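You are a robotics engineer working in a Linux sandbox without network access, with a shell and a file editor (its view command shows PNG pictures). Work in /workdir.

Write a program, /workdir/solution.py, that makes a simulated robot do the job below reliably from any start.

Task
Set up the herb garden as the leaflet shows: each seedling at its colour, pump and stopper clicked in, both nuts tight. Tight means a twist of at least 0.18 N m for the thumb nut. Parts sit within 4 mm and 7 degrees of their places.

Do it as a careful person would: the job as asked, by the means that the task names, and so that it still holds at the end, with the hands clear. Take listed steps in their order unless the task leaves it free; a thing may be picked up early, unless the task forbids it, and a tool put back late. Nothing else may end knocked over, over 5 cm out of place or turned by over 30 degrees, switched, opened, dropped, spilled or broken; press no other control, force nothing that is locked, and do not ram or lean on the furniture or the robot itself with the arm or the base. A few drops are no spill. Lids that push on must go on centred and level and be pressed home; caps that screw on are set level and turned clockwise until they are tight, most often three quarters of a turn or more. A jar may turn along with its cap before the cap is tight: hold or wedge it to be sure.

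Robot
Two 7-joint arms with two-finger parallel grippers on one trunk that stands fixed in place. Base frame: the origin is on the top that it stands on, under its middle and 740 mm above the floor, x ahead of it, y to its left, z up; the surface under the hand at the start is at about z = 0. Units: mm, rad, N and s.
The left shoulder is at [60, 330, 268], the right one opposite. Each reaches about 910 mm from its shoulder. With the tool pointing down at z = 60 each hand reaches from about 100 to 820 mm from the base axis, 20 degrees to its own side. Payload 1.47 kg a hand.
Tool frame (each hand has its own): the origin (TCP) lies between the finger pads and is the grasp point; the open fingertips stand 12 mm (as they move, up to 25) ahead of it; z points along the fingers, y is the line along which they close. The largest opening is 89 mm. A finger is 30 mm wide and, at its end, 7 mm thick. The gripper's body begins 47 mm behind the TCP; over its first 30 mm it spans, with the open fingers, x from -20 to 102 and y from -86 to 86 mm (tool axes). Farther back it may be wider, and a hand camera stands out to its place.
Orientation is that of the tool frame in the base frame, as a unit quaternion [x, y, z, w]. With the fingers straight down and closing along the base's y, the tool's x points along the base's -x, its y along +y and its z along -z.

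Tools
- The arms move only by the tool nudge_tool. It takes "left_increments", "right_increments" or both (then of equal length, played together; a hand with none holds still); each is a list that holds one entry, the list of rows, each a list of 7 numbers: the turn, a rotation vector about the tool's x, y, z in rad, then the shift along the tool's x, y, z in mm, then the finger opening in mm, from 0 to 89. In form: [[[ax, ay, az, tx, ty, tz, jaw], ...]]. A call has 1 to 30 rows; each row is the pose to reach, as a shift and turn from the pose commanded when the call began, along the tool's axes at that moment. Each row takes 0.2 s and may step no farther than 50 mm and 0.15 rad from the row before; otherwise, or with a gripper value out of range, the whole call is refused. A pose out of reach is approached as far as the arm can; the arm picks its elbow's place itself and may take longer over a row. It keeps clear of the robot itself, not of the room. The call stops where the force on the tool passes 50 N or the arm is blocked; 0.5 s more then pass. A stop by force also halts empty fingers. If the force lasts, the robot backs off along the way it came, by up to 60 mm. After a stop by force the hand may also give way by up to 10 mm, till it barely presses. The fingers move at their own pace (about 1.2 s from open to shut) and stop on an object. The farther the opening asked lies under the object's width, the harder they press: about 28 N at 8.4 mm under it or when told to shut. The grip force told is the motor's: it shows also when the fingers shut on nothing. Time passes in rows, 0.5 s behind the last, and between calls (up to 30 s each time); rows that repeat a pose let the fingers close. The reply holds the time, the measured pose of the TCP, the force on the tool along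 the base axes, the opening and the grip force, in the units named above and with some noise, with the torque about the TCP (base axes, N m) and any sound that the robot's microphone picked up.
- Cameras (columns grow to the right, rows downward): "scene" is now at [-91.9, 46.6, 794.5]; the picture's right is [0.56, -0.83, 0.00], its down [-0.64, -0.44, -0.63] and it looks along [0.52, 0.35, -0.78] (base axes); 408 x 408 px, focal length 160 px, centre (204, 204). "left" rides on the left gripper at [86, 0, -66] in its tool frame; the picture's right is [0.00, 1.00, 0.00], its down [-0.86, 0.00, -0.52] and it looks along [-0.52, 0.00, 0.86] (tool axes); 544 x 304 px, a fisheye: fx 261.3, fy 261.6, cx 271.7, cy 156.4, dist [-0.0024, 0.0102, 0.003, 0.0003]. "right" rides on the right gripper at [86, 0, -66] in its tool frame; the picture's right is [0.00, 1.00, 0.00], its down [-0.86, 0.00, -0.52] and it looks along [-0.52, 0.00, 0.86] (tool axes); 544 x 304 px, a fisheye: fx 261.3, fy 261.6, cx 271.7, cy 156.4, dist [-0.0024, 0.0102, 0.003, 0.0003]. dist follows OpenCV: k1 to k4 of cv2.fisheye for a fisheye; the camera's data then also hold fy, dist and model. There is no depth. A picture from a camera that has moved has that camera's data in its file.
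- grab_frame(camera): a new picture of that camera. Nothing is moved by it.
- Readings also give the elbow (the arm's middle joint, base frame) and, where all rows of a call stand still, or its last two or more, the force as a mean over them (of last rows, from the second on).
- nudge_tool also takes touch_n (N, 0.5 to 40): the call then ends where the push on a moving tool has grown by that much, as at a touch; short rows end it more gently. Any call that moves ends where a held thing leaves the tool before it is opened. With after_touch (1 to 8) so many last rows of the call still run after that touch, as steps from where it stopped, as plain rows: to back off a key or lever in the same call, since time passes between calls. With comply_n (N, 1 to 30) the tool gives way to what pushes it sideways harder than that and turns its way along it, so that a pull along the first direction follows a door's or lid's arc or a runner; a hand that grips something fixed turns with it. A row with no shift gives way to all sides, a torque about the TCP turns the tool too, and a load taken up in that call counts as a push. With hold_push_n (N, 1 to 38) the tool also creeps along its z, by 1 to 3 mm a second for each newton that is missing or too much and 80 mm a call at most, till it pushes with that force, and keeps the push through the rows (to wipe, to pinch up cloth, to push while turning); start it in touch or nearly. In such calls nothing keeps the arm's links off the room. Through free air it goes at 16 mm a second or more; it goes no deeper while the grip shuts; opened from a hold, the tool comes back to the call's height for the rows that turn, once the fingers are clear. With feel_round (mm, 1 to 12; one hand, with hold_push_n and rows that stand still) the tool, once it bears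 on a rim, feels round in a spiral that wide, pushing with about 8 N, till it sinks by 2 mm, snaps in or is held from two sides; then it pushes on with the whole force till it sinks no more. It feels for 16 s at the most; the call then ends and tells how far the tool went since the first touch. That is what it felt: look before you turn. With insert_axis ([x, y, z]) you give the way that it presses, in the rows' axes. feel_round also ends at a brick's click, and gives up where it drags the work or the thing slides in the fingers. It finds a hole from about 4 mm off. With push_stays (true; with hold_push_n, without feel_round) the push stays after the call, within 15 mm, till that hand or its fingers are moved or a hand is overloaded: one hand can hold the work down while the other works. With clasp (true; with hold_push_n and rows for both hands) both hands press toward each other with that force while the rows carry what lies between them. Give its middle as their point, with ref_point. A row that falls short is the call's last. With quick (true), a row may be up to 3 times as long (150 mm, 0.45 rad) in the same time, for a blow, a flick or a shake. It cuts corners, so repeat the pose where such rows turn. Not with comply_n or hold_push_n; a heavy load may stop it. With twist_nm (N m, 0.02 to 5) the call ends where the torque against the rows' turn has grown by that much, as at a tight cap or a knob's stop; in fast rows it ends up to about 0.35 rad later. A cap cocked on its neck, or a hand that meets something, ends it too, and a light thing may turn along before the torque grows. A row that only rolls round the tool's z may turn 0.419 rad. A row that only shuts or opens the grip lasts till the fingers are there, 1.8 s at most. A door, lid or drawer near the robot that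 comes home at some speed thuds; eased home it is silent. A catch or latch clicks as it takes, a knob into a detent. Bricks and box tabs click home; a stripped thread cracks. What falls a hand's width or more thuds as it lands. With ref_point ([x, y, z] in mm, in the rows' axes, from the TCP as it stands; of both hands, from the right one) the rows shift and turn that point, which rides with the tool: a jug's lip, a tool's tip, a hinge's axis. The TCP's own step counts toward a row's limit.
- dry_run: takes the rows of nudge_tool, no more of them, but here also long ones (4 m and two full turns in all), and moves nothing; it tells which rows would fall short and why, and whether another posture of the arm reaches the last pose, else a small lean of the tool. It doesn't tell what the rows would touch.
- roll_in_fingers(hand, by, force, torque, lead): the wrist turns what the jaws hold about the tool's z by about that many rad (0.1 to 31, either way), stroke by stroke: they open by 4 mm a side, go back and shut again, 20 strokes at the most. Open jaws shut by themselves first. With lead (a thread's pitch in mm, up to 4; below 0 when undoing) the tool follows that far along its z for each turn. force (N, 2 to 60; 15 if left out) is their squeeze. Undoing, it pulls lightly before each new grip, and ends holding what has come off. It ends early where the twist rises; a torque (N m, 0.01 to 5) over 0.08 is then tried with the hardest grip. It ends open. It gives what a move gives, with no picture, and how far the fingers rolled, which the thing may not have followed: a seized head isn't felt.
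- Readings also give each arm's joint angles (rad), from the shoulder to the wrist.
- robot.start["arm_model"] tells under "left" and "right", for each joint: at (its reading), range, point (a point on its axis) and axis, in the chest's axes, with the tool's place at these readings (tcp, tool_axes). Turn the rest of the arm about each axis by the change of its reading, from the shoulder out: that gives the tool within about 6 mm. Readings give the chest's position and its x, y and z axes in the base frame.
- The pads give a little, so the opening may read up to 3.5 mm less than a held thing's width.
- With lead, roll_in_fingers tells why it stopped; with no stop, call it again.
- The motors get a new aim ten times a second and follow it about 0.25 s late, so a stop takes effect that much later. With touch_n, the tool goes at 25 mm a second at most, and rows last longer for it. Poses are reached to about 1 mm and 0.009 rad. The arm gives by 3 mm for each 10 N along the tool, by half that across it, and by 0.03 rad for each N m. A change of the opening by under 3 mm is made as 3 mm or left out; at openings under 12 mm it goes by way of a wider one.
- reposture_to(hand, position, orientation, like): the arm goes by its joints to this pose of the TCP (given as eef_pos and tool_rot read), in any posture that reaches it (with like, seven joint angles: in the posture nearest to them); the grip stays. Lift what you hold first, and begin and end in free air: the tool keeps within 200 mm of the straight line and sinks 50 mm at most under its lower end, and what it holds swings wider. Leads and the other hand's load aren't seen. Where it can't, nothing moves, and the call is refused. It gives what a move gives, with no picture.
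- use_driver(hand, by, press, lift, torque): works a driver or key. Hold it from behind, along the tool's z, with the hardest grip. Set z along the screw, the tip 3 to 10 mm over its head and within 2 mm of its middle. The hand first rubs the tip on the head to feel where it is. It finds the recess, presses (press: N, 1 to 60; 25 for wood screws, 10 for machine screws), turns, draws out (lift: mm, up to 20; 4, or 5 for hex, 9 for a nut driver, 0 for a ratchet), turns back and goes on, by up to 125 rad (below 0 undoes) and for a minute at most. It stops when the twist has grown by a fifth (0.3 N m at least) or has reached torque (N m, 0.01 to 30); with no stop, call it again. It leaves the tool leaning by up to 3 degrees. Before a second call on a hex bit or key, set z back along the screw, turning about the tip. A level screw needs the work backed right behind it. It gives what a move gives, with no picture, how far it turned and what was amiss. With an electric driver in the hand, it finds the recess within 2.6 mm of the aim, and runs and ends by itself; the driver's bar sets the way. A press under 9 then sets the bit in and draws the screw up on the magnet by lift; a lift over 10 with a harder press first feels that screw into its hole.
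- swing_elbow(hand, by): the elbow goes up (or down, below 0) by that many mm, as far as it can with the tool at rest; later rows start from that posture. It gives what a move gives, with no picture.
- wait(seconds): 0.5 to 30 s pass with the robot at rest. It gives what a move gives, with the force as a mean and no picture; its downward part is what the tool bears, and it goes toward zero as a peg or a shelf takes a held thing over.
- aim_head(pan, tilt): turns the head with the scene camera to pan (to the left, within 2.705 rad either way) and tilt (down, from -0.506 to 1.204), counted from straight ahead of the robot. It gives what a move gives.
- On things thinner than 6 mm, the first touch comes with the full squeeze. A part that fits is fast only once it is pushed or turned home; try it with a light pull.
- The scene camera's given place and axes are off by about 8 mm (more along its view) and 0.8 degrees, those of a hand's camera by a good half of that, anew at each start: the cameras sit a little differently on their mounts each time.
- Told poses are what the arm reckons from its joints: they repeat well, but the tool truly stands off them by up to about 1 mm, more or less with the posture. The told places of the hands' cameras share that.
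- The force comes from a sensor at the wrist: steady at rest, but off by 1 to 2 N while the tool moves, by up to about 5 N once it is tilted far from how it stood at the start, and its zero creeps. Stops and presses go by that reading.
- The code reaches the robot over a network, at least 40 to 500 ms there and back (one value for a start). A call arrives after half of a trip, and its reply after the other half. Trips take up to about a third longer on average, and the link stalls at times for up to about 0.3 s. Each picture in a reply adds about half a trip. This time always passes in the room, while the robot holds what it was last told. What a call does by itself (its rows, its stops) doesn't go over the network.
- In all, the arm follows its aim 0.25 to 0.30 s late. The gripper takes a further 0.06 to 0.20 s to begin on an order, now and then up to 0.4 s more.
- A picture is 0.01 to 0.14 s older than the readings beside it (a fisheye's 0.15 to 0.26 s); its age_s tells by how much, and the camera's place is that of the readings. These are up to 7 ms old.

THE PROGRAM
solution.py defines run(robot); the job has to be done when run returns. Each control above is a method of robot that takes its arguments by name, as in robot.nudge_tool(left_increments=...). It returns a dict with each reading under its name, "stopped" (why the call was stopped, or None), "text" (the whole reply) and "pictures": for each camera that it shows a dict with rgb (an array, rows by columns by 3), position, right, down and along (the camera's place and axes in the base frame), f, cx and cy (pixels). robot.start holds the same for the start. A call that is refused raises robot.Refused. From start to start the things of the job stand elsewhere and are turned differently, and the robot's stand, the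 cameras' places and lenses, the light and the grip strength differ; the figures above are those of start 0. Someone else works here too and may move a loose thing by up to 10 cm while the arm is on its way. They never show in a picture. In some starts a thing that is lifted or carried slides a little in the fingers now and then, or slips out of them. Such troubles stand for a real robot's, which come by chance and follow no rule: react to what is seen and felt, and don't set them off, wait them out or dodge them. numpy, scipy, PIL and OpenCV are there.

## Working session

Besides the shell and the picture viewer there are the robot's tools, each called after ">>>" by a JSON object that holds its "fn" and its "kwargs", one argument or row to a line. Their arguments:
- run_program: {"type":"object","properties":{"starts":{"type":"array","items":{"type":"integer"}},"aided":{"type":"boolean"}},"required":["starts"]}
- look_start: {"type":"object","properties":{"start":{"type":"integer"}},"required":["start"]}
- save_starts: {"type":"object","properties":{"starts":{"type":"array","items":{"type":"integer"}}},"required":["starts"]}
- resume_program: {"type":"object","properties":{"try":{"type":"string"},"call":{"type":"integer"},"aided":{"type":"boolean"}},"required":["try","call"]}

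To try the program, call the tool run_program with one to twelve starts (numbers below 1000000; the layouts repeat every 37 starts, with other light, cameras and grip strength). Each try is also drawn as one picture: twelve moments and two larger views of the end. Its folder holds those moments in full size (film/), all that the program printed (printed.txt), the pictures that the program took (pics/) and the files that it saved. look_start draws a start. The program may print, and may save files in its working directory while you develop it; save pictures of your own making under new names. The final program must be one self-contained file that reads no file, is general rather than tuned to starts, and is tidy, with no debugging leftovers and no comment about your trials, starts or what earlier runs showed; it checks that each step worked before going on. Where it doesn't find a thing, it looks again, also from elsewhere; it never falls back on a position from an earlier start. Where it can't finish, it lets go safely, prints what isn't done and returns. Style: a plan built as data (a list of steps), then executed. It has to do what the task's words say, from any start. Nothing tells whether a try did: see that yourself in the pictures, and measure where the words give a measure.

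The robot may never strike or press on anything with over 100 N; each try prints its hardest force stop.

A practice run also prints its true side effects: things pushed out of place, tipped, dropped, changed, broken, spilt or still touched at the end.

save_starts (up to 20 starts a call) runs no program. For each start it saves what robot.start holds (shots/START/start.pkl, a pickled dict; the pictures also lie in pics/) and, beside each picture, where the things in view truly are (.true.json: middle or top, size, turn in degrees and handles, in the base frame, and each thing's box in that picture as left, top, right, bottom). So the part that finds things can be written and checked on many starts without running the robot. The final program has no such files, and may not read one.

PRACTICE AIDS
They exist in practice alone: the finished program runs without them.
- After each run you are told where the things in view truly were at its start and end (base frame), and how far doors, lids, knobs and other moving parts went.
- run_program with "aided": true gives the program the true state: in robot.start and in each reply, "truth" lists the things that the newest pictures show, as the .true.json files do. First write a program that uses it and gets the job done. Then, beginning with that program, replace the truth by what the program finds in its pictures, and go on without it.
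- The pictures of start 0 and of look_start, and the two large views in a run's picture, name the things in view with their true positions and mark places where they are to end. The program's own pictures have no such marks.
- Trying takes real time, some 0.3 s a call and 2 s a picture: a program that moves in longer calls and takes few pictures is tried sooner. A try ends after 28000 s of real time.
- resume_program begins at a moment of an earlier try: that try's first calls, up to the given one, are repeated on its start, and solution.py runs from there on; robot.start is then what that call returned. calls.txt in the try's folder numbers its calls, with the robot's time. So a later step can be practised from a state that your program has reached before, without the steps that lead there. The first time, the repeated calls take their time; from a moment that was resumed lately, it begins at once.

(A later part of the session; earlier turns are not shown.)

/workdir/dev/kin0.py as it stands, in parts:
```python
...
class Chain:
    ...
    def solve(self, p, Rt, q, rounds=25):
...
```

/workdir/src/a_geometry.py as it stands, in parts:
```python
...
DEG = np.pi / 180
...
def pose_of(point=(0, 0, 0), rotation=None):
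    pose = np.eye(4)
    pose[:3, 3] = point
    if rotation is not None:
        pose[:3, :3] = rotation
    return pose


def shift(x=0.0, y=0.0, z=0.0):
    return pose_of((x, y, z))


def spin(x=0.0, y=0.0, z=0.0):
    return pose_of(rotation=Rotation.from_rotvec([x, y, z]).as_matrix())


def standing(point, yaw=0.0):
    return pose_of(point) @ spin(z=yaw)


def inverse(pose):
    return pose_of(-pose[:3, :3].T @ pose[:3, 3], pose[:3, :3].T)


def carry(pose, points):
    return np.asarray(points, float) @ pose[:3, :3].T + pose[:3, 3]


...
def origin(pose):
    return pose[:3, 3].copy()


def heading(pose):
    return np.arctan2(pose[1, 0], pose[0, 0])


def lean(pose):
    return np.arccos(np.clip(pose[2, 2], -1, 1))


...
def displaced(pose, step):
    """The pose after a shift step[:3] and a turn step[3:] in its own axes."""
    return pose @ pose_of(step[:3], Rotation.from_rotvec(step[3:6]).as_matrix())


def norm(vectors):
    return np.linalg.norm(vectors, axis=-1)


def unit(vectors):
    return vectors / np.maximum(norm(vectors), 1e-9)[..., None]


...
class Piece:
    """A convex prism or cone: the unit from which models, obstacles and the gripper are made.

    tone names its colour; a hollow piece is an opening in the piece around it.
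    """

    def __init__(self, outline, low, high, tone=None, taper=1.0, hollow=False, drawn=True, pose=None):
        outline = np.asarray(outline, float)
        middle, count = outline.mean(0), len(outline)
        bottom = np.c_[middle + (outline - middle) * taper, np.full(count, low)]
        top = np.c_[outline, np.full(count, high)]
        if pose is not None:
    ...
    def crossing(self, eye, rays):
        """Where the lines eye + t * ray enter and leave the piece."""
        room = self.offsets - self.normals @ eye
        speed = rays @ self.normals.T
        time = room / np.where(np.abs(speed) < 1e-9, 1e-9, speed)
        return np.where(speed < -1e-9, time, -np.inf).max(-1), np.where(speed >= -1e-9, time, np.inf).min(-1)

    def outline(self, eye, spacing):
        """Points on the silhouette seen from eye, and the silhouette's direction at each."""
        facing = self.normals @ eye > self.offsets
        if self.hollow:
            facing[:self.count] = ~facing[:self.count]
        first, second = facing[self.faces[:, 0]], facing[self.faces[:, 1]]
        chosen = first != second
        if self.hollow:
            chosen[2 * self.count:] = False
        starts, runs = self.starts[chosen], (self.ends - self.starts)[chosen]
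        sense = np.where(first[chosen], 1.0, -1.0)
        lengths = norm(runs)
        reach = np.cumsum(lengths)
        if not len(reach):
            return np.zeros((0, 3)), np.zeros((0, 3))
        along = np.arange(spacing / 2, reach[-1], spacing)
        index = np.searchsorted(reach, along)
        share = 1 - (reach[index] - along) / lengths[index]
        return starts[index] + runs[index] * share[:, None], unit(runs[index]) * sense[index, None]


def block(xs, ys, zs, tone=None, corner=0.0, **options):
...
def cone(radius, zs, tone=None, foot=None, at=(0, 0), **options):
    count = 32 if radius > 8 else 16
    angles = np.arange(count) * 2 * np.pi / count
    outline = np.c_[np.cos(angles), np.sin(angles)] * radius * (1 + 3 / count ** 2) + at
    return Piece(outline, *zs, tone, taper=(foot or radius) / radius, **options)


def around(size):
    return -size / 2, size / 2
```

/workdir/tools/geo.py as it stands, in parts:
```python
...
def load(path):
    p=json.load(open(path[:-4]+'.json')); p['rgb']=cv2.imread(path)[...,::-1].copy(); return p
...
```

View /workdir/pics/m.png

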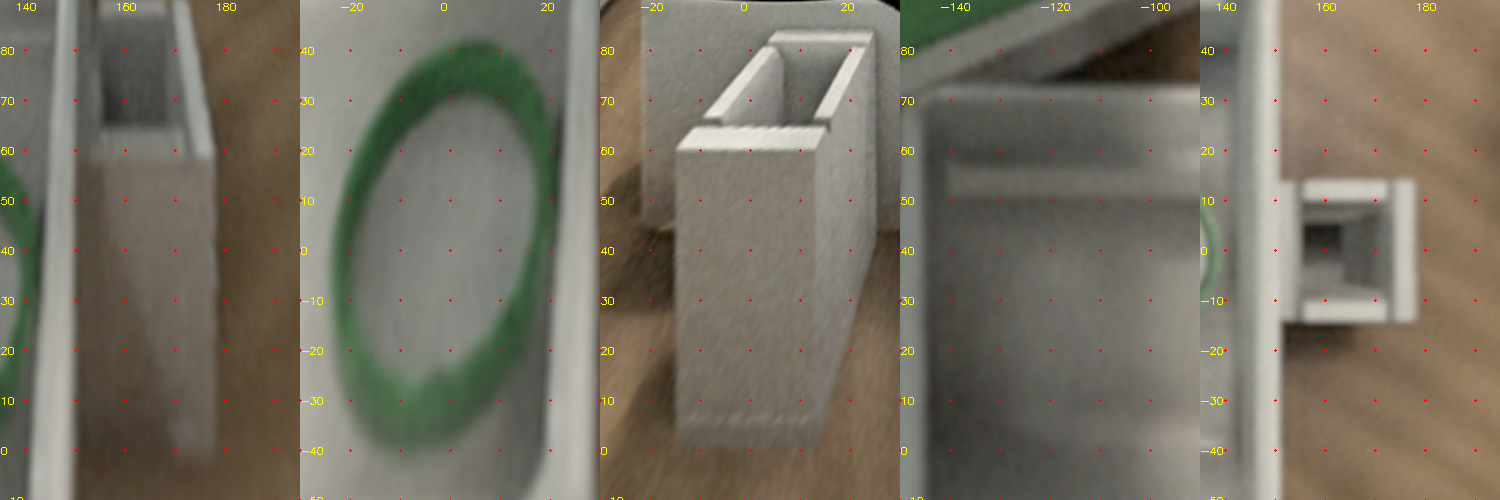

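```bash
cd /workdir; cat > src/b_models.py <<'E'
# ---------------------------------------------------------------- the kit

TONES = {
    "wood": (128, 96, 66), "white": (190, 186, 176), "grey": (84, 84, 84), "black": (28, 28, 28),
    "green": (62, 112, 60), "yellow": (150, 122, 30), "blue": (48, 78, 130), "purple": (84, 52, 98),
    "red": (150, 48, 40), "soil": (44, 32, 26), "steel": (120, 118, 114),
}

HERBS = {"basil": "green", "thyme": "yellow", "mint": "blue", "sage": "purple"}
HOLES = {"basil": (-98.0, 2.0), "thyme": (-40.0, 2.0), "mint": (18.0, 2.0), "sage": (76.0, 2.0)}
RING_X, TANK_FLOOR, LEDGE, TANK_RIM = 120.0, 4.0, 58.0, 70.0
SOCKET_X, SOCKET_FLOOR, SOCKET_TOP = 164.0, 6.0, 60.0
DECK_THICK, FIN_Y, FIN_THICK, FIN_TOP, STOPPER_X = 4.0, 43.0, 10.0, 24.0, 122.0
POST_WIDE, POST_SHOULDER, POST_TOP, POST_GAP = 16.0, 190.0, 218.0, 64.0
LAMP_THICK = 16.0


def tank_model():
    pieces = [block(around(300), around(114), (0, TANK_RIM), "white", corner=8),
              block(around(294), around(108), (TANK_FLOOR, TANK_RIM), corner=5, hollow=True),
              cone(20.5, (TANK_FLOOR, 12), "green", at=(RING_X, 0)),
              cone(17.6, (TANK_FLOOR, 12), "green", at=(RING_X, 0), hollow=True)]
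    return pieces + [block((side * 150, side * 178), around(28), (0, SOCKET_TOP), "white") for side in (1, -1)]


def deck_model():
    top = (DECK_THICK, DECK_THICK + 0.2)
    pieces = [block(around(290), around(106), (0, DECK_THICK), "grey"),
              block(around(140), FIN_Y + np.array(around(FIN_THICK)), (DECK_THICK, FIN_TOP), "grey"),
              cone(9, (0, DECK_THICK), "grey", at=(STOPPER_X, 0), hollow=True)]
    for herb, (x, y) in HOLES.items():
        pieces += [cone(20, (0, DECK_THICK), "grey", at=(x, y), hollow=True),
                   block((x - 24, x + 24), (-48, -28), top, HERBS[herb])]
    return pieces


def lamp_model():
    pieces = [block(around(360), around(46), (0, LAMP_THICK), "white"),
              block(around(260), around(22), (LAMP_THICK, LAMP_THICK + 0.5), "green")]
    return pieces + [cone(3.7, (LAMP_THICK, LAMP_THICK + 0.1), "black", at=(side * SOCKET_X, 0)) for side in (1, -1)]


def seedling_model(tone):
    return [cone(16.4, (36, 62), tone, foot=15.6), cone(14.6, (0, 36), "soil", foot=11.5), cone(13, (66, 86))]


MODELS = {
    "tank": tank_model(),
    "deck": deck_model(),
    "lamp": lamp_model(),
    "pump": [cone(17, (0, 36), "black"), cone(4.8, (36, 46), "green")],
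    "stopper": [cone(13, (9, 12), "red"), block(around(22), around(7), (12, 26), "red"), cone(8, (0, 9), "red", foot=6)],
    "basket": [cone(23.2, (39, 51), "black"), cone(19, (0, 39), "black", foot=14.5)],
    "post": [block(around(POST_WIDE), around(POST_WIDE), (0, POST_SHOULDER), "steel"),
             cone(3, (POST_SHOULDER, POST_TOP), "steel")],
    "nut": [cone(13.2, (0, 19), "green")],
    **{herb: seedling_model(tone) for herb, tone in HERBS.items()},
}


def finger_tips(opening):
    """How far the fingertips stand ahead of the TCP."""
    return 12 + 13 * np.sqrt(max(0.0, 1 - (opening / 89) ** 2))


def finger_pieces(opening):
    tip, inner = finger_tips(opening), opening / 2
    pieces = []
    for side in (1, -1):
        pieces += [block((-16.5, 16.5), (side * (inner - 0.5), side * (inner + 8.5)), (tip - 22, tip + 1)),
                   block((-17, 17), (side * (inner - 0.5), side * (inner + 14)), (tip - 64, tip - 18)),
                   block((-17, 17), (side * (inner - 2), side * (inner + 24)), (tip - 70, tip - 34))]
    return pieces
E
cat > src/c_vision.py <<'E'
# ---------------------------------------------------------------- pictures

class View:
    """A picture with its camera's pose. Colours are scaled so that the table has its nominal tone."""

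    def __init__(self, picture, tool=None, opening=None, mount=None, gains=1.0):
        axes = np.array([picture["right"], picture["down"], picture["along"]]).T
        self.told = pose_of(picture["position"], Rotation.from_matrix(axes).as_matrix())
        self.mount = np.zeros(6) if mount is None else mount
        self.focal = np.array([picture["f"], picture.get("fy", picture["f"])])
        self.centre = np.array([picture["cx"], picture["cy"]])
        self.dist = np.array(picture["dist"]) if picture.get("model") == "fisheye" else None
        self.rgb = picture["rgb"].astype(np.float32) * np.float32(gains)
        self.size = np.array(self.rgb.shape[1::-1])
        self.tool = tool
        self.screens = [] if tool is None else [(finger_pieces(opening), tool)]

    @property
    def pose(self):
        return displaced(self.told, self.mount)

    def project(self, points, pose=None):
        local = carry(inverse(self.pose if pose is None else pose), points)
        if self.dist is None:
            scale = 1 / np.maximum(local[..., 2], 1e-3)
        else:
            radius = np.maximum(np.hypot(local[..., 0], local[..., 1]), 1e-9)
            angle = np.arctan2(radius, local[..., 2])
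            scale = angle * np.polyval([*self.dist[::-1], 1], angle * angle) / radius
        return self.centre + self.focal * local[..., :2] * scale[..., None]

    def rays(self, pixels):
        flat = (np.asarray(pixels, float) - self.centre) / self.focal
        radius = np.maximum(norm(flat), 1e-9)
        angle = np.arctan(radius) if self.dist is None else radius
        for _ in range(0 if self.dist is None else 5):
            angle = radius / np.polyval([*self.dist[::-1], 1], angle * angle)
        local = np.concatenate([flat * (np.sin(angle) / radius)[..., None], np.cos(angle)[..., None]], -1)
        return local @ self.pose[:3, :3].T

    def onto(self, pixels, height):
        """Where the rays through pixels meet a level plane."""
        rays, eye = self.rays(pixels), origin(self.pose)
        return eye + rays * ((height - eye[2]) / np.minimum(rays[..., 2], -1e-3))[..., None]

    def holds(self, pixels, border=3):
        inside = np.all((pixels > border) & (pixels < self.size - 1 - border), -1)
        return inside if self.dist is None else inside & (norm(pixels - self.centre) < 272 - border)

    def sample(self, pixels, image=None):
        image = self.rgb if image is None else image
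        flat = np.float32(pixels).reshape(-1, 2)
        padded = np.zeros((-(-len(flat) // 1024) * 1024 or 1024, 2), np.float32)
        padded[:len(flat)] = flat
        values = cv2.remap(image, padded.reshape(-1, 1024, 2), None, cv2.INTER_LINEAR)
        return values.reshape(len(padded), -1)[:len(flat)].reshape(np.shape(pixels)[:-1] + image.shape[2:])


def first_hits(pieces, eye, rays):
    """For each line eye + t * ray: the least t at which it meets the model, and the piece met."""
    spans = [piece.crossing(eye, rays) for piece in pieces]
    nearest, which = np.full(len(rays), np.inf), np.full(len(rays), -1)
    for index, (piece, (enter, leave)) in enumerate(zip(pieces, spans)):
        if piece.hollow:
            continue
        for hole, (hole_enter, hole_leave) in zip(pieces, spans):
            if hole.hollow and hole.tone in (None, piece.tone) and (hole.tone or piece.tone == "white"):
                enter = np.where((hole_enter <= enter + 1e-6) & (enter < hole_leave), hole_leave, enter)
        met = (enter < leave - 1e-6) & (leave > 0) & (enter < nearest)
        nearest[met], which[met] = enter[met], index
    return nearest, which


def contrast(inside, outside):
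    """Colour weights that answer to the inside tone but hardly to shadows on the outside one."""
    inside, outside = np.array(TONES[inside], float), unit(np.array(TONES[outside], float))
    hue = inside - outside * (inside @ outside)
    if norm(hue) < 12:
        return outside * np.sign(inside @ outside - 110)
    return unit(hue)


@dataclass
class Edges:
    """Points on a model's visible outlines (model frame), their directions and colour weights."""
    points: np.ndarray
    runs: np.ndarray
    weights: np.ndarray
    piece: np.ndarray

    def seen(self, view, pose):
        """The points' pixels and the outlines' outward normals in the picture."""
        pixels = view.project(carry(pose, self.points))
        run = unit(view.project(carry(pose, self.points + self.runs * 0.5)) - pixels)
        return pixels, np.stack([-run[..., 1], run[..., 0]], -1)


def visible_edges(pieces, pose, view, screens=(), behind="wood", spacing=2.5):
    eye = carry(inverse(pose), origin(view.pose))
    found = []
    for index, piece in enumerate(pieces):
        if piece.drawn:
            step = max(norm(piece.corners.mean(0) - eye) / view.focal[0] * spacing, np.ptp(piece.corners) / 60)
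            points, runs = piece.outline(eye, step)
            found.append((points, runs, np.full(len(points), index)))
    points, runs, owner = (np.concatenate(column) for column in zip(*found))
    rays = points - eye
    outward = unit(np.cross(rays, runs)) * norm(rays)[:, None] / view.focal[0]
    near, inside = first_hits(pieces, eye, rays - outward * 0.7)
    _, outside = first_hits(pieces, eye, rays + outward * 1.5)
    names = [piece.tone for piece in pieces] + [behind]
    keep = view.holds(view.project(carry(pose, points)), 5) & (near > 1 - 8 / norm(rays)) & (inside >= 0)
    keep &= np.array([names[i] == names[k] and names[o] not in (None, names[k]) for i, o, k in zip(inside, outside, owner)], bool)
    for others, place in [*view.screens, *screens]:
        local = inverse(place) @ pose
        for side in (-2, 2):
            keep &= first_hits(others, carry(local, eye), (rays + outward * side) @ local[:3, :3].T)[0] > 1
    weights = [contrast(names[k], names[o]) for k, o in zip(owner[keep], outside[keep])]
    return Edges(points[keep], runs[keep], np.reshape(weights, (-1, 3)), owner[keep])


def find_edges(view, edges, pose, span):
    """Searches across each predicted edge: the pixel found, its normal and how much to trust it."""
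    pixels, normals = edges.seen(view, pose)
    steps = np.arange(-span - 1.5, span + 1.6, 0.5)
    sideways = np.stack([normals[:, 1], -normals[:, 0]], -1)
    line = pixels[:, None] + steps[:, None] * normals[:, None]
    colours = sum(view.sample(line + sideways[:, None] * k) for k in (-1, 0, 1)) / 3
    signal = np.einsum("nsc,nc->ns", colours, edges.weights)
    drop = ndimage.gaussian_filter1d(signal[:, :-4] - signal[:, 4:], 1.0, axis=1, mode="nearest")
    steps = steps[2:-2]
    before, middle, after = drop[:, :-2], drop[:, 1:-1], drop[:, 2:]
    peaks = np.where((middle >= before) & (middle > after), middle, 0)
    best = np.argmax(peaks * np.exp(-0.5 * (steps[1:-1] / span) ** 2), 1)
    rows = np.arange(len(best))
    a, b, c = before[rows, best], middle[rows, best], after[rows, best]
    offset = steps[1:-1][best] + np.clip(0.25 * (a - c) / np.minimum(a - 2 * b + c, -1e-6), -0.25, 0.25)
    strength = np.maximum(peaks[rows, best], 0) / (np.sqrt(colours.mean((1, 2)) + 20) * 0.6)
    return pixels + offset[:, None] * normals, normals, strength ** 2 / (1 + strength ** 2)


@dataclass
class Fit:
    pose: np.ndarray
    quality: float
    count: int
    spread: np.ndarray


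def fit_model(pieces, pose, views, freedom, spans=(6, 4, 2.5, 2), screens=(), behind="wood", calibrate=None):
    """Moves a model till its outlines lie on the pictures' edges.

    freedom is how far it may be off along and about its own axes (0: not at all).
    With calibrate, likewise for the camera, the views' common mount is corrected too.
    """
    prior = np.concatenate([freedom, np.zeros(6) if calibrate is None else calibrate])
    free = np.flatnonzero(prior)
    state = np.concatenate([np.zeros(6), views[0].mount])
    start = pose
    for span in spans:
        pose = displaced(start, state[:6])
        matches = []
        for view in views:
            edges = visible_edges(pieces, pose, view, screens, behind)
            if len(edges.points):
                matches.append((view, edges.points, *find_edges(view, edges, pose, span)))
        if sum(len(match[1]) for match in matches) < 8:
            return Fit(pose, 0.0, 0, np.array(freedom, float))
        trust = np.concatenate([match[4] for match in matches])

        def misses(values):
            moved = displaced(start, values[:6])
            return np.concatenate([
                np.sum((view.project(carry(moved, points), None if calibrate is None else displaced(view.told, values[6:]))
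                        - found) * normals, 1) for view, points, found, normals, _ in matches])

        miss = misses(state)
        slopes = np.stack([(misses(state + np.eye(12)[k] * prior[k] * 0.01) - miss) * 100 for k in free], 1)
        step = np.zeros(len(free))
        for width in np.geomspace(span, max(span / 4, 0.6), 6):
            weight = trust / (1 + ((miss + slopes @ step) / width) ** 2) ** 2
            information = slopes.T @ (slopes * weight[:, None]) + np.eye(len(free))
            step = -np.linalg.solve(information, slopes.T @ (weight * miss) + state[free] / prior[free])
        state[free] += step * prior[free]
        miss = miss + slopes @ step
        if calibrate is not None:
            views[0].mount[:] = state[6:]
    spread = np.zeros(12)
    spread[free] = np.sqrt(np.diag(np.linalg.inv(information))) * prior[free]
    return Fit(displaced(start, state[:6]), float(np.mean(trust * np.exp(-0.5 * miss ** 2))), len(miss), spread[:6])
E
cat > tools/dev.py <<'E'
import glob,sys,pickle,json,os
for _f in sorted(glob.glob('/workdir/src/*.py')): exec(compile(open(_f).read(),_f,'exec'))
np.set_printoptions(suppress=True,precision=2,linewidth=200)
CAM_AT=None
def loadpic(path):
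    p=json.load(open(path[:-4]+'.json')); p['rgb']=cv2.imread(path)[...,::-1].copy(); return p
def mount_of():
    return pose_of((86,0,-66),np.array([[0,1,0],[-0.8559,0,-0.5171],[-0.5171,0,0.8559]]).T)
def loadview(path,mount,opening=89):
    p=loadpic(path); v=View(p,mount=mount); v.tool=v.told@inverse(mount_of()); v.screens=[(finger_pieces(opening),v.tool)]; return v
def draw(view,items,scale=3,crop=True,gamma=0.7,screens=(),behind='wood',pad=15):
    im=cv2.resize((255*(np.clip(view.rgb,0,255)/255)**gamma).astype(np.uint8)[...,::-1],None,fx=scale,fy=scale,interpolation=cv2.INTER_CUBIC); allp=[]
    for pieces,pose in items:
        e=visible_edges(pieces,pose,view,screens,behind)
        if not len(e.points): continue
        px,n=e.seen(view,pose); f,_,t=find_edges(view,e,pose,2); allp.append(px)
        for a,b,w in zip(px,f,t):
            good=w*np.exp(-.5*norm(a-b)**2)>0.4
            cv2.circle(im,tuple(np.int32((a+0.5)*scale*16-8)),16,(255,255,0) if good else (0,0,255),-1,cv2.LINE_AA,4)
    if crop and allp:
        a=np.vstack(allp); lo=np.maximum(a.min(0)-pad,0)*scale; hi=(a.max(0)+pad)*scale
        im=im[int(lo[1]):int(hi[1]),int(lo[0]):int(hi[0])]
    return im
def sheet(ims,path='/workdir/pics/m.png',W=1800):
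    rows=[];cur=[];w=0
    for im in ims:
        im=im[:,:W]
        if w+im.shape[1]>W: rows.append(cur);cur=[];w=0
        cur.append(im);w+=im.shape[1]+2
    rows.append(cur); out=[]
    for r in rows:
        H=max(i.shape[0] for i in r); x=np.hstack([np.pad(i,((0,H-i.shape[0]+2),(0,2),(0,0))) for i in r]); out.append(np.pad(x,((0,0),(0,max(0,W+4-x.shape[1])),(0,0)))[:,:W+4])
    cv2.imwrite(path,np.vstack(out))
def say(n,f): print(n,origin(f.pose),'yaw %.2f lean %.2f q %.2f n %d'%(heading(f.pose)/DEG,lean(f.pose)/DEG,f.quality,f.count),f.spread*[1,1,1,57,57,57])
E
cat > /tmp/t.py <<'E'
exec(open('/workdir/tools/dev.py').read())
import time
d='runs/006_start3/v_'
mL=np.zeros(6); mR=np.array([0.2,-1.34,-2.65,*np.radians([-0.18,-0.26,0.16])])
tv=[loadview(d+n+'.png',mL) for n in 'tank_all tank_a tank_b tank_b2 tank_b3 tank_a3 tank_a2 deck_1 deck_4 lamp_all'.split()]
t=time.time()
f=fit_model(MODELS['tank'],standing((241,78,0),120*DEG),tv,[10,10,0,0,0,.05],spans=(8,6,4,2.5,2,2),calibrate=[5,5,5,.01,.01,.01]); say('tank',f); print(mL[:3],mL[3:]/DEG,time.time()-t)
for v in tv: say(' one',fit_model(MODELS['tank'],f.pose,[v],[10,10,0,0,0,.05]))
ims=[draw(v,[(MODELS['tank'],f.pose)],2) for v in tv[1:4]]
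def go(n,pose,names,m,fr):
    vs=[loadview(d+k+'.png',m) for k in names.split()]
    f=fit_model(MODELS[n],pose,vs,fr); say(n,f)
    for v in vs: say('  one',fit_model(MODELS[n],f.pose,[v],fr))
    ims.extend(draw(v,[(MODELS[n],f.pose)],2 if n in('deck','lamp') else 3) for v in vs[:2])
P=[10,10,0,0,0,0]
go('deck',standing((346,347,14),DEG),'deck_2 post_2 deck_1 deck_3 deck_4 deck_5',mL,[10,10,5,.05,.05,.05])
go('lamp',standing((434,89,14),-90*DEG),'lamp_all lamp_a lamp_b lamp_b2',mL,[10,10,5,.05,.05,.05])
go('post',standing((352,450,6),-85*DEG),'post_1 post_2 deck_4 deck_1',mL,[10,10,0,0,0,.05])
go('basket',standing((394,-471,0)),'bask_1 bask_2 rack_2',mR,P)
go('mint',standing((515,-468,0)),'mint_1 bask_2',mR,P)
go('sage',standing((292,-257,0)),'sage_1 pump_2 rack_1 rack_2',mR,P)
go('nut',standing((397,-159,0)),'nut_1 nut_2 pump_2',mR,P)
go('stopper',standing((358,-211,0),79*DEG),'nut_1 pump_2 nut_2 stop_1',mR,[10,10,0,0,0,.2])
go('pump',standing((308,-150,17),149*DEG)@spin(y=np.pi/2)@shift(z=-23),'pump_1 pump_2 sage_2',mR,[0,10,10,.2,0,0])
sheet(ims)
E
python3 /tmp/t.py
```

```text
tank [241.05  77.99   0.  ] yaw 120.33 lean 0.00 q 0.72 n 1582 [0.1  0.09 0.   0.   0.   0.03]
[ 3.06  2.16 -0.37] [ 0.01  0.09 -0.32] 0.343991756439209
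 one [240.99  77.38   0.  ] yaw 120.33 lean 0.00 q 0.80 n 216 [0.29 0.15 0.   0.   0.   0.08]
 one [241.21  77.88   0.  ] yaw 120.35 lean 0.00 q 0.86 n 190 [0.14 0.1  0.   0.   0.   0.05]
 one [240.85  78.27   0.  ] yaw 120.35 lean 0.00 q 0.89 n 186 [0.15 0.09 0.   0.   0.   0.05]
 one [241.35  78.13   0.  ] yaw 120.49 lean 0.00 q 0.58 n 221 [0.12 0.21 0.   0.   0.   0.09]
 one [241.09  78.29   0.  ] yaw 120.20 lean 0.00 q 0.88 n 74 [0.19 0.33 0.   0.   0.   0.16]
 one [240.76  77.82   0.  ] yaw 120.34 lean 0.00 q 0.71 n 140 [0.2  0.24 0.   0.   0.   0.13]
 one [241.47  77.94   0.  ] yaw 120.31 lean 0.00 q 0.60 n 214 [0.15 0.25 0.   0.   0.   0.13]
 one [241.91  79.01   0.  ] yaw 120.41 lean 0.00 q 0.72 n 123 [0.29 0.81 0.   0.   0.   0.38]
 one [240.77  77.96   0.  ] yaw 120.34 lean 0.00 q 0.70 n 98 [0.67 0.53 0.   0.   0.   0.29]
 one [240.78  78.39   0.  ] yaw 120.44 lean 0.00 q 0.82 n 119 [0.27 0.2  0.   0.   0.   0.12]
deck [345.99 347.09  14.52] yaw 0.64 lean 1.83 q 0.58 n 2331 [0.1  0.06 0.09 0.13 0.07 0.04]
  one [345.72 349.13  12.96] yaw 0.36 lean 2.44 q 0.57 n 461 [0.19 0.2  0.27 0.25 0.17 0.1 ]
  one [345.93 346.47  14.03] yaw 0.73 lean 0.23 q 0.73 n 307 [0.39 0.27 0.8  0.83 0.52 0.2 ]
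  one [346.75 349.    12.74] yaw 0.73 lean 1.74 q 0.74 n 378 [0.26 0.4  0.44 0.31 0.27 0.2 ]
  one [345.45 348.86  13.52] yaw 0.44 lean 2.80 q 0.59 n 443 [0.15 0.18 0.23 0.22 0.15 0.1 ]
  one [346.11 346.66  14.66] yaw 0.72 lean 1.61 q 0.74 n 350 [0.31 0.13 0.66 0.91 0.44 0.1 ]
  one [348.4  346.7   14.06] yaw 0.59 lean 0.11 q 0.75 n 380 [0.22 0.1  0.44 0.63 0.19 0.08]
lamp [434.03  89.85  13.08] yaw -90.34 lean 1.66 q 0.67 n 1040 [0.16 0.12 0.16 0.35 0.08 0.04]
  one [434.22  88.85  11.13] yaw -90.36 lean 1.10 q 0.87 n 279 [0.91 0.52 0.53 1.96 0.61 0.06]
  one [434.95  89.01  11.38] yaw -90.23 lean 0.49 q 0.69 n 243 [0.22 0.38 0.57 0.95 0.27 0.11]
  one [435.07  89.62  11.27] yaw -90.50 lean 0.45 q 0.67 n 243 [0.25 0.37 0.57 0.96 0.27 0.11]
  one [440.06  87.35   7.59] yaw -90.17 lean 0.22 q 0.71 n 264 [0.5  0.81 0.74 0.54 0.28 0.28]
post [352.93 450.79   6.  ] yaw -84.02 lean 0.00 q 0.30 n 346 [0.23 0.14 0.   0.   0.   1.24]
  one [353.01 450.64   6.  ] yaw -83.93 lean 0.00 q 0.50 n 87 [0.62 0.19 0.   0.   0.   1.54]
  one [352.44 450.72   6.  ] yaw -84.43 lean 0.00 q 0.13 n 130 [0.25 0.44 0.   0.   0.   1.9 ]
  one [352.38 448.66   6.  ] yaw -84.25 lean 0.00 q 0.44 n 81 [0.81 0.28 0.   0.   0.   2.22]
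  one [353.82 453.32   6.  ] yaw -83.99 lean 0.00 q 0.30 n 47 [5.17 1.03 0.   0.   0.   2.85]
basket [ 394.35 -469.58    0.  ] yaw 0.00 lean 0.00 q 0.27 n 313 [0.15 0.15 0.   0.   0.   0.  ]
  one [ 394.29 -469.8     0.  ] yaw 0.00 lean 0.00 q 0.55 n 96 [0.14 0.14 0.   0.   0.   0.  ]
  one [ 397.63 -470.29    0.  ] yaw 0.00 lean 0.00 q 0.25 n 141 [0.42 0.21 0.   0.   0.   0.  ]
  one [ 398.56 -473.85    0.  ] yaw 0.00 lean 0.00 q 0.35 n 70 [0.47 0.86 0.   0.   0.   0.  ]
mint [ 516.3  -466.36    0.  ] yaw 0.00 lean 0.00 q 0.46 n 200 [0.33 0.13 0.   0.   0.   0.  ]
  one [ 516.2  -466.33    0.  ] yaw 0.00 lean 0.00 q 0.53 n 117 [0.33 0.15 0.   0.   0.   0.  ]
  one [ 524.02 -467.21    0.  ] yaw 0.00 lean 0.00 q 0.48 n 82 [0.85 0.26 0.   0.   0.   0.  ]
sage [ 292.95 -256.34    0.  ] yaw 0.00 lean 0.00 q 0.54 n 285 [0.14 0.12 0.   0.   0.   0.  ]
  one [ 293.72 -255.89    0.  ] yaw 0.00 lean 0.00 q 0.66 n 79 [0.33 0.22 0.   0.   0.   0.  ]
  one [ 293.48 -257.57    0.  ] yaw 0.00 lean 0.00 q 0.55 n 127 [0.2  0.27 0.   0.   0.   0.  ]
  one [ 291.94 -255.09    0.  ] yaw 0.00 lean 0.00 q 0.71 n 40 [0.36 0.3  0.   0.   0.   0.  ]
  one [ 292.68 -256.55    0.  ] yaw 0.00 lean 0.00 q 0.66 n 40 [0.33 0.22 0.   0.   0.   0.  ]
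nut [ 396.82 -157.2     0.  ] yaw 0.00 lean 0.00 q 0.53 n 192 [0.14 0.12 0.   0.   0.   0.  ]
  one [ 396.72 -157.26    0.  ] yaw 0.00 lean 0.00 q 0.59 n 82 [0.2  0.14 0.   0.   0.   0.  ]
  one [ 397.01 -156.36    0.  ] yaw 0.00 lean 0.00 q 0.54 n 56 [0.18 0.2  0.   0.   0.   0.  ]
  one [ 396.74 -157.76    0.  ] yaw 0.00 lean 0.00 q 0.57 n 54 [0.56 0.35 0.   0.   0.   0.  ]
stopper [ 358.13 -212.49    0.  ] yaw 76.31 lean 0.00 q 0.66 n 267 [0.09 0.08 0.   0.   0.   1.  ]
  one [ 358.34 -212.77    0.  ] yaw 71.68 lean 0.00 q 0.83 n 77 [0.15 0.13 0.   0.   0.   1.75]
  one [ 356.45 -212.44    0.  ] yaw 78.27 lean 0.00 q 0.70 n 55 [0.23 0.38 0.   0.   0.   3.77]
  one [ 358.56 -211.87    0.  ] yaw 75.45 lean 0.00 q 0.60 n 66 [0.21 0.22 0.   0.   0.   1.78]
  one [ 358.11 -212.53    0.  ] yaw 79.24 lean 0.00 q 0.81 n 74 [0.15 0.13 0.   0.   0.   2.07]
pump [ 329.26 -159.84   17.  ] yaw 149.00 lean 90.00 q 0.30 n 333 [0.   0.22 0.17 0.43 0.   0.  ]
  one [ 329.48 -160.14   17.  ] yaw 149.00 lean 90.00 q 0.28 n 132 [0.   0.31 0.22 0.73 0.   0.  ]
  one [ 329.  -159.7   17. ] yaw 149.00 lean 90.00 q 0.37 n 140 [0.   0.33 0.24 0.59 0.   0.  ]
  one [ 331.66 -154.06   17.  ] yaw 149.00 lean 90.00 q 0.34 n 61 [0.   0.91 0.53 1.64 0.   0.  ]
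```

View /workdir/pics/m.png

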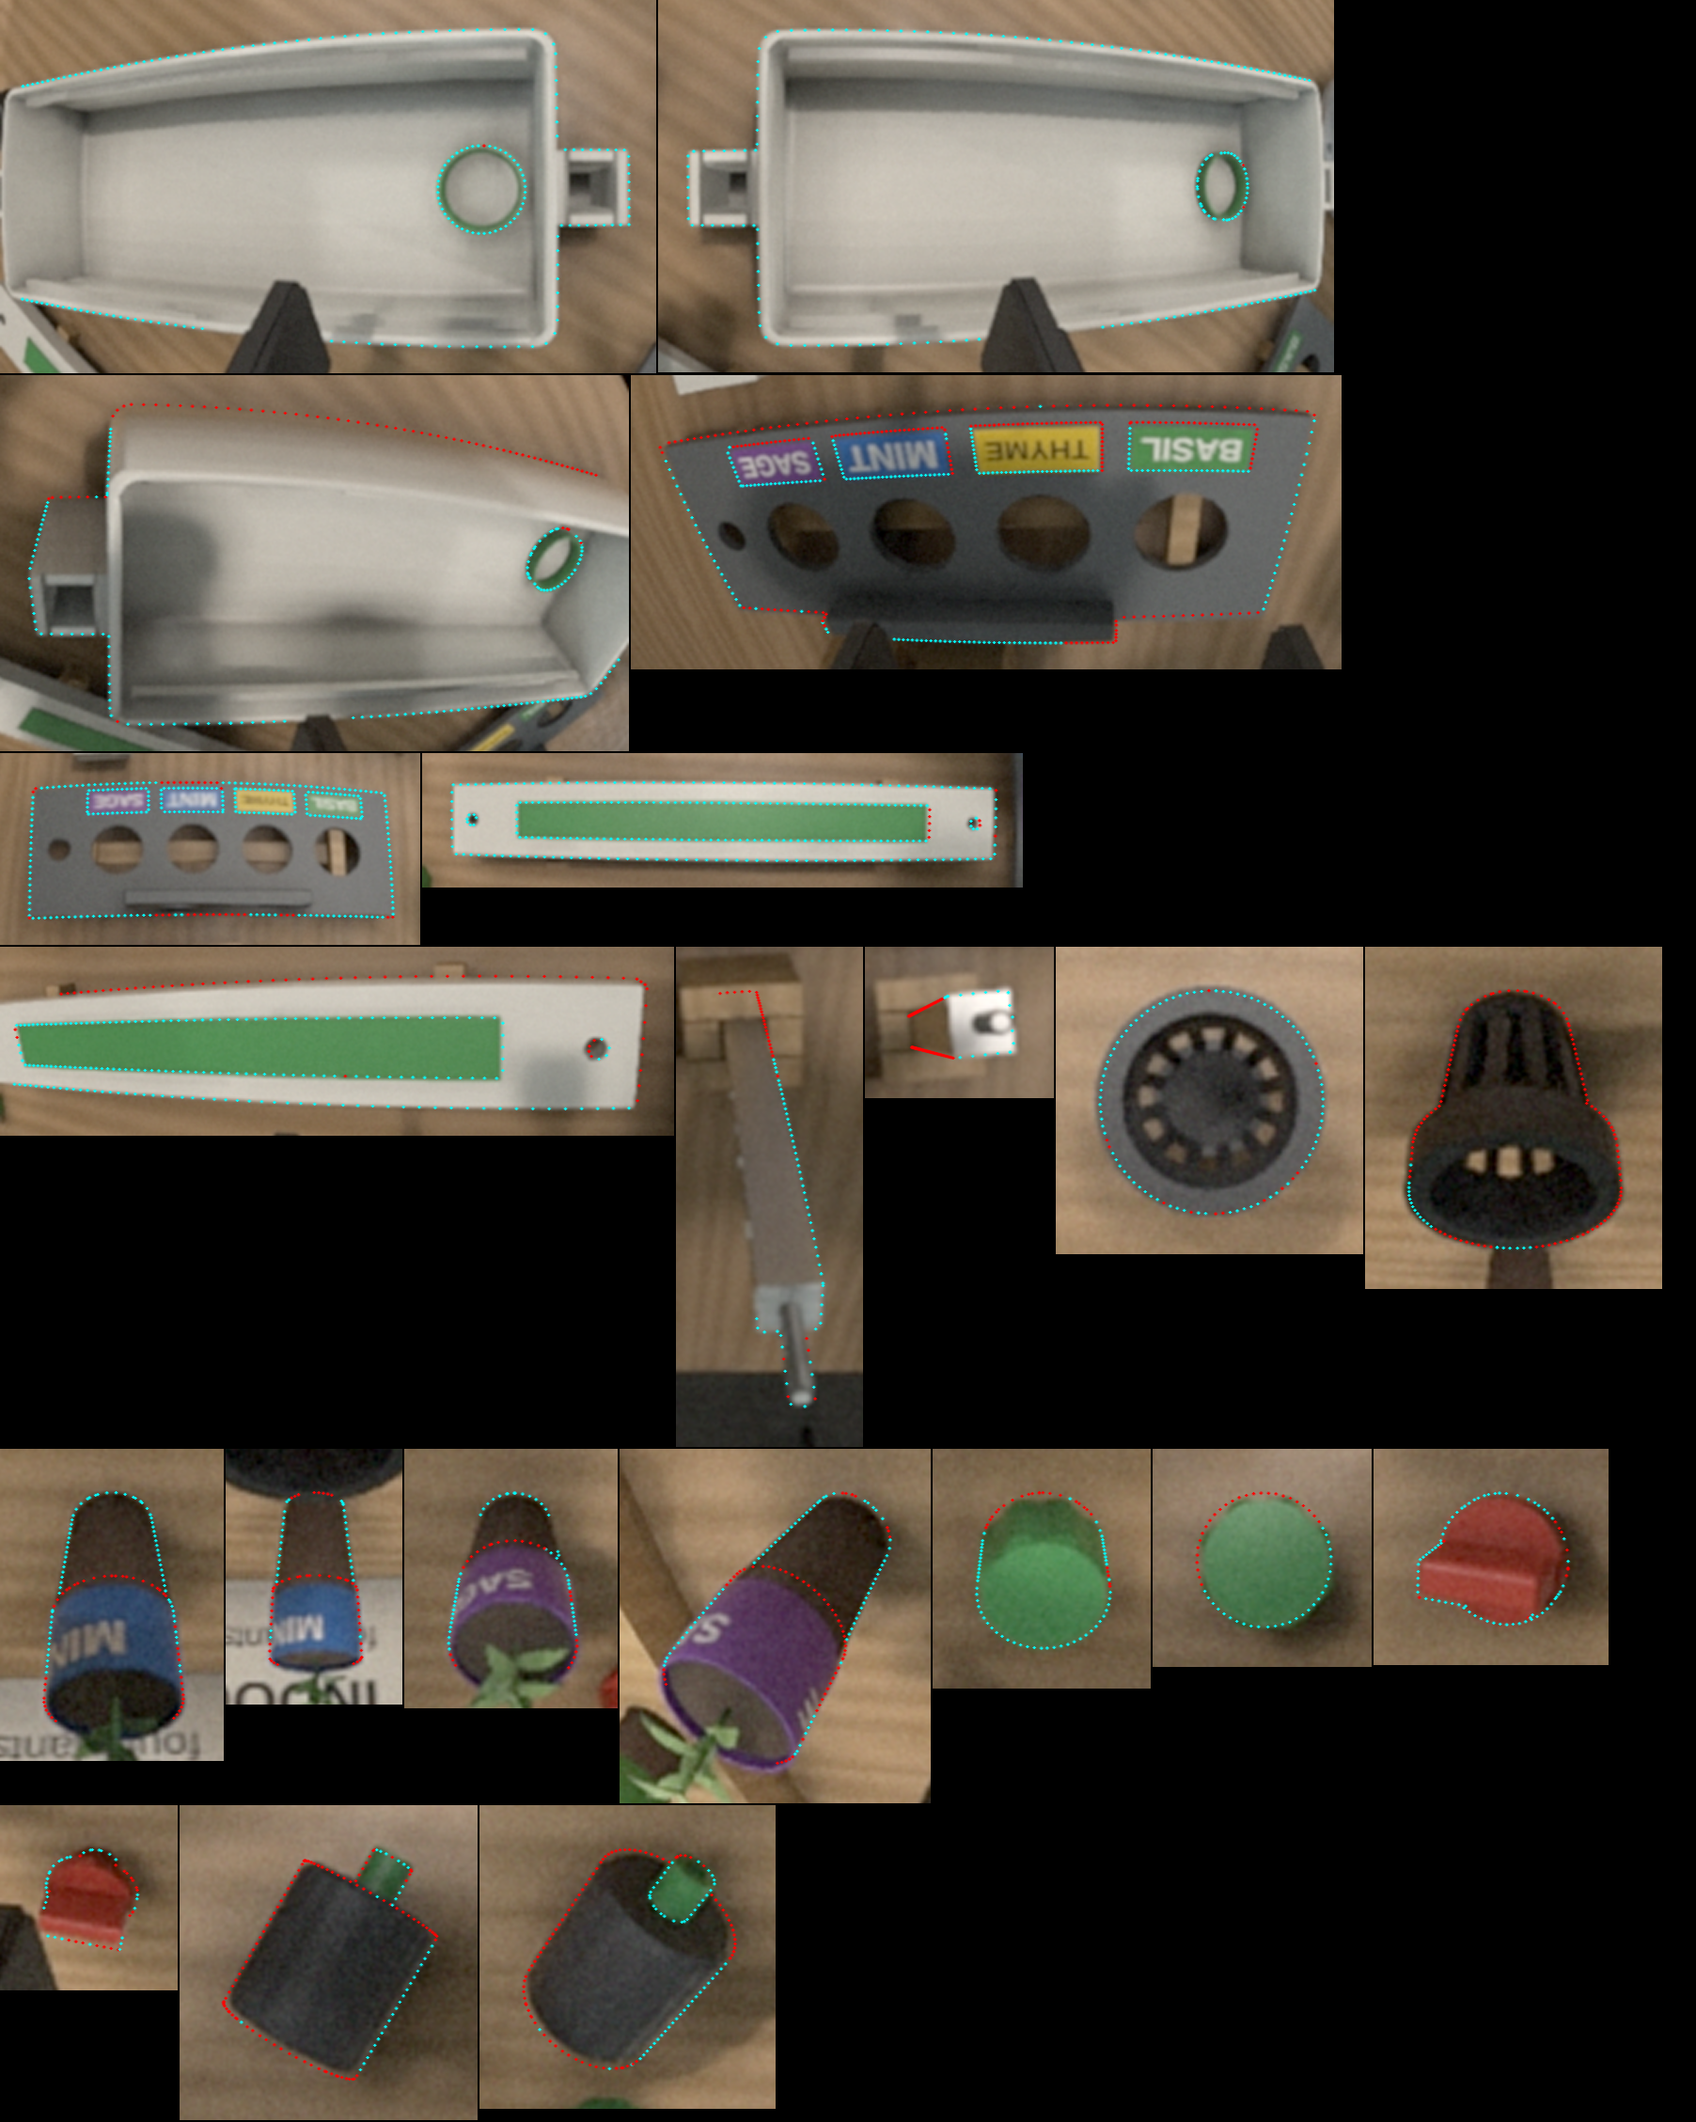

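```bash
cd /workdir; python3 - <<'E'
import re
def sub(f,a,b):
    s=open(f).read(); assert a in s,(f,a); open(f,'w').write(s.replace(a,b))
sub('src/a_geometry.py',"sense = np.where(first[chosen], 1.0, -1.0)","sense = np.where(first[chosen] != self.hollow, 1.0, -1.0)")
sub('src/a_geometry.py',"a hollow piece is an opening in the piece around it.","a hollow piece is an opening in the solid piece listed before it.")
s=open('src/c_vision.py').read()
a=s.index("    spans = [piece.crossing"); b=s.index("def contrast")
s=s[:a]+'''    nearest, which = np.full(len(rays), np.inf), np.full(len(rays), -1)
    holes = []
    for index, piece in reversed(list(enumerate(pieces))):
        enter, leave = piece.crossing(eye, rays)
        if piece.hollow:
            holes.append((enter, leave))
            continue
        for hole_enter, hole_leave in holes:
            enter = np.where((hole_enter <= enter + 1e-6) & (enter < hole_leave), hole_leave, enter)
        met = (enter < leave - 1e-6) & (leave > 0) & (enter < nearest)
        nearest[met], which[met], holes = enter[met], index, []
    return nearest, which


'''+s[b:]
s=s.replace('''    inside, outside = np.array(TONES[inside], float), unit(np.array(TONES[outside], float))
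    hue = inside - outside * (inside @ outside)
    if norm(hue) < 12:
        return outside * np.sign(inside @ outside - 110)
    return unit(hue)''','''    inside, outside = np.array(TONES[inside], float), np.array(TONES[outside], float)
    hue = inside - unit(outside) * (inside @ unit(outside))
    return unit(hue if norm(hue) > 20 else hue + 0.15 * (inside - outside))''')
s=s.replace('''    near, inside = first_hits(pieces, eye, rays - outward * 0.7)
    _, outside = first_hits(pieces, eye, rays + outward * 1.5)''','''    _, inside = first_hits(pieces, eye, rays - outward * 0.5)
    near, outside = first_hits(pieces, eye, rays + outward * 1.2)''').replace("near > 1 - 8 / norm(rays)","near > 0.97")
open('src/c_vision.py','w').write(s)
E
cat > /tmp/t.py <<'E'
exec(open('/workdir/tools/dev.py').read())
from scipy.optimize import minimize
d='runs/006_start3/v_'
mL=np.array([3.06,2.16,-0.37,*np.radians([0.01,0.09,-0.32])]); mR=np.array([0.2,-1.34,-2.65,*np.radians([-0.18,-0.26,0.16])])
def tune(name,mk,x0,pose,names,m,fr,cal=None):
    vs=[loadview(d+k+'.png',m) for k in names.split()]; keys=list(x0); x=np.array([x0[k] for k in keys],float)
    for it in range(4):
        f=fit_model(mk(**dict(zip(keys,x))),pose,vs,fr,spans=(4,2.5,2),calibrate=cal); pose=f.pose
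        for i,k in enumerate(keys):
            best=[]; ds=np.array([-2,-1,-.5,0,.5,1,2])*(1 if it<2 else .5)
            for dd in ds:
                y=x.copy(); y[i]+=dd; P=mk(**dict(zip(keys,y))); q=[]
                for v in vs:
                    e=visible_edges(P,pose,v)
                    if len(e.points):
                        px,n=e.seen(v,pose); fo,_,t=find_edges(v,e,pose,2.5); q.append(t*np.exp(-.5*np.sum((fo-px)*n,1)**2/0.8**2))
                best.append(np.concatenate(q).mean())
            x[i]+=ds[np.argmax(best)]
    print(name,dict(zip(keys,x.round(2).tolist()))); say(name,f); return [draw(v,[(mk(**dict(zip(keys,x))),pose)],2) for v in vs[:2]]
def tank(L,W,c,rx,ro,ri,rh,sw,st):
    return [block(around(L),around(W),(69.5,70),'white',corner=c),block(around(294),around(108),(69,70),corner=5,hollow=True),
      block(around(L),around(W),(0,69.5),'wood',corner=c,drawn=False),block(around(294),around(108),(4,70),corner=5,hollow=True),block(around(294),around(108),(0,4.1),'white',drawn=False),
      cone(ro,(4,rh),'green',at=(rx,0)),cone(ri,(4,rh),'green',at=(rx,0),hollow=True)]+[p for s in(1,-1) for p in(block((s*150,s*178),around(sw),(st-.5,st),'white'),block((s*150,s*178),around(sw),(0,st-.5),'wood',drawn=False))]
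ims=tune('tank',tank,dict(L=300,W=114,c=8,rx=120,ro=20.5,ri=17.6,rh=12,sw=28,st=60),standing((241,78,0),120.3*DEG),'tank_b2 tank_a3 tank_all tank_a tank_b tank_b3 tank_a2 lamp_all',mL,[10,10,0,0,0,.05],[5,5,5,.01,.01,.01]); print(mL[:3],mL[3:]/DEG)
def deck(t,x0,pitch,hy,hr,sx,sy,sr,lw,l0,l1,fl,f0,f1):
    P=[block(around(290),around(106),(0,t),'grey'),cone(sr,(0,t),'grey',at=(sx,sy),hollow=True)]+[cone(hr,(0,t),'grey',at=(x0+pitch*i,hy),hollow=True) for i in range(4)]
    return P+[block(around(fl),(f0,f1),(t,24),'grey')]+[block((x0+pitch*i-lw/2,x0+pitch*i+lw/2),(l0,l1),(t,t+.2),c) for i,c in enumerate(HERBS.values())]
ims+=tune('deck',deck,dict(t=4,x0=-98,pitch=58,hy=2,hr=20,sx=122,sy=0,sr=9,lw=48,l0=-48,l1=-28,fl=140,f0=38,f1=48),standing((346,347,14),.6*DEG),'deck_2 post_2 deck_1 deck_3 deck_4 deck_5 post_3 lamp_all',mL,[10,10,0,0,0,.05])
def lamp(sl,sw,hx,hr,sh,W):
    return [block(around(360),around(W),(15.5,16),'white'),block(around(360),around(W),(0,15.5),'wood',drawn=False),block(around(sl),around(sw),(16,16+sh),'green')]+[cone(hr,(16,16.1),'black',at=(s*hx,0)) for s in(1,-1)]
ims+=tune('lamp',lamp,dict(sl=260,sw=22,hx=164,hr=3.7,sh=2.5,W=46),standing((434,89,14),-90.3*DEG),'lamp_a lamp_all lamp_b lamp_b2 deck_3',mL,[10,10,0,0,0,.05])
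P=[10,10,0,0,0,0]
ims+=tune('seed',lambda a,b,z0,z1,c,e:[cone(a,(z0,z1),'purple',foot=b),cone(c,(0,z0),'soil',foot=e),cone(13,(68,86))],dict(a=16.4,b=15.6,z0=38,z1=62,c=14.6,e=11.5),standing((293,-256,0)),'pump_2 sage_1 rack_1 rack_2 pump_1 sage_2',mR,P)
ims+=tune('basket',lambda a,z0,c,e:[cone(a,(z0,51),'black'),cone(c,(0,z0),'black',foot=e)],dict(a=23.2,z0=39,c=19,e=14.5),standing((394,-470,0)),'bask_1 bask_2 rack_2 sage_2',mR,P)
ims+=tune('stopper',lambda a,z0,z1,l,w:[cone(a,(z0,z1),'red'),block(around(l),around(w),(z1,26),'red'),cone(8,(0,z0),'red',foot=6)],dict(a=13,z0=9,z1=12,l=22,w=7),standing((358,-212.5,0),76*DEG),'nut_1 pump_2 nut_2 stop_1 lamp_b'.replace(' lamp_b',''),mR,[10,10,0,0,0,.2])
sheet(ims)
E
time python3 /tmp/t.py
```

```text
tank {'L': 299.5, 'W': 114.75, 'c': 7.5, 'rx': 120.0, 'ro': 21.0, 'ri': 17.85, 'rh': 12.25, 'sw': 28.25, 'st': 59.75}
tank [240.88  77.77   0.  ] yaw 120.36 lean 0.00 q 0.78 n 1513 [0.1  0.08 0.   0.   0.   0.02]
[ 2.97  1.48 -1.3 ] [-0.11  0.09 -0.33]
deck {'t': 6.0, 'x0': -98.0, 'pitch': 58.0, 'hy': 1.5, 'hr': 20.0, 'sx': 122.0, 'sy': 0.0, 'sr': 9.5, 'lw': 46.25, 'l0': -47.25, 'l1': -29.0, 'fl': 136.5, 'f0': 35.75, 'f1': 47.5}
deck [346.28 347.32  14.  ] yaw 0.79 lean 0.00 q 0.67 n 4412 [0.04 0.03 0.   0.   0.   0.03]
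lamp {'sl': 259.0, 'sw': 22.75, 'hx': 163.5, 'hr': 3.95, 'sh': -0.25, 'W': 45.75}
lamp [434.07  89.36  14.  ] yaw -90.34 lean 0.00 q 0.76 n 1072 [0.13 0.04 0.   0.   0.   0.02]
seed {'a': 16.9, 'b': 15.35, 'z0': 39.0, 'z1': 64.5, 'c': 15.35, 'e': 11.0}
seed [ 292.6  -256.12    0.  ] yaw 0.00 lean 0.00 q 0.78 n 590 [0.06 0.06 0.   0.   0.   0.  ]
basket {'a': 23.95, 'z0': 40.5, 'c': 20.25, 'e': 14.0}
basket [ 394.09 -469.92    0.  ] yaw 0.00 lean 0.00 q 0.92 n 383 [0.07 0.06 0.   0.   0.   0.  ]
stopper {'a': 13.0, 'z0': 9.75, 'z1': 12.0, 'l': 21.75, 'w': 6.75}
stopper [ 358.02 -212.62    0.  ] yaw 77.27 lean 0.00 q 0.69 n 266 [0.09 0.08 0.   0.   0.   1.06]
real	1m24.676s
user	1m24.567s
sys	0m0.084s
```

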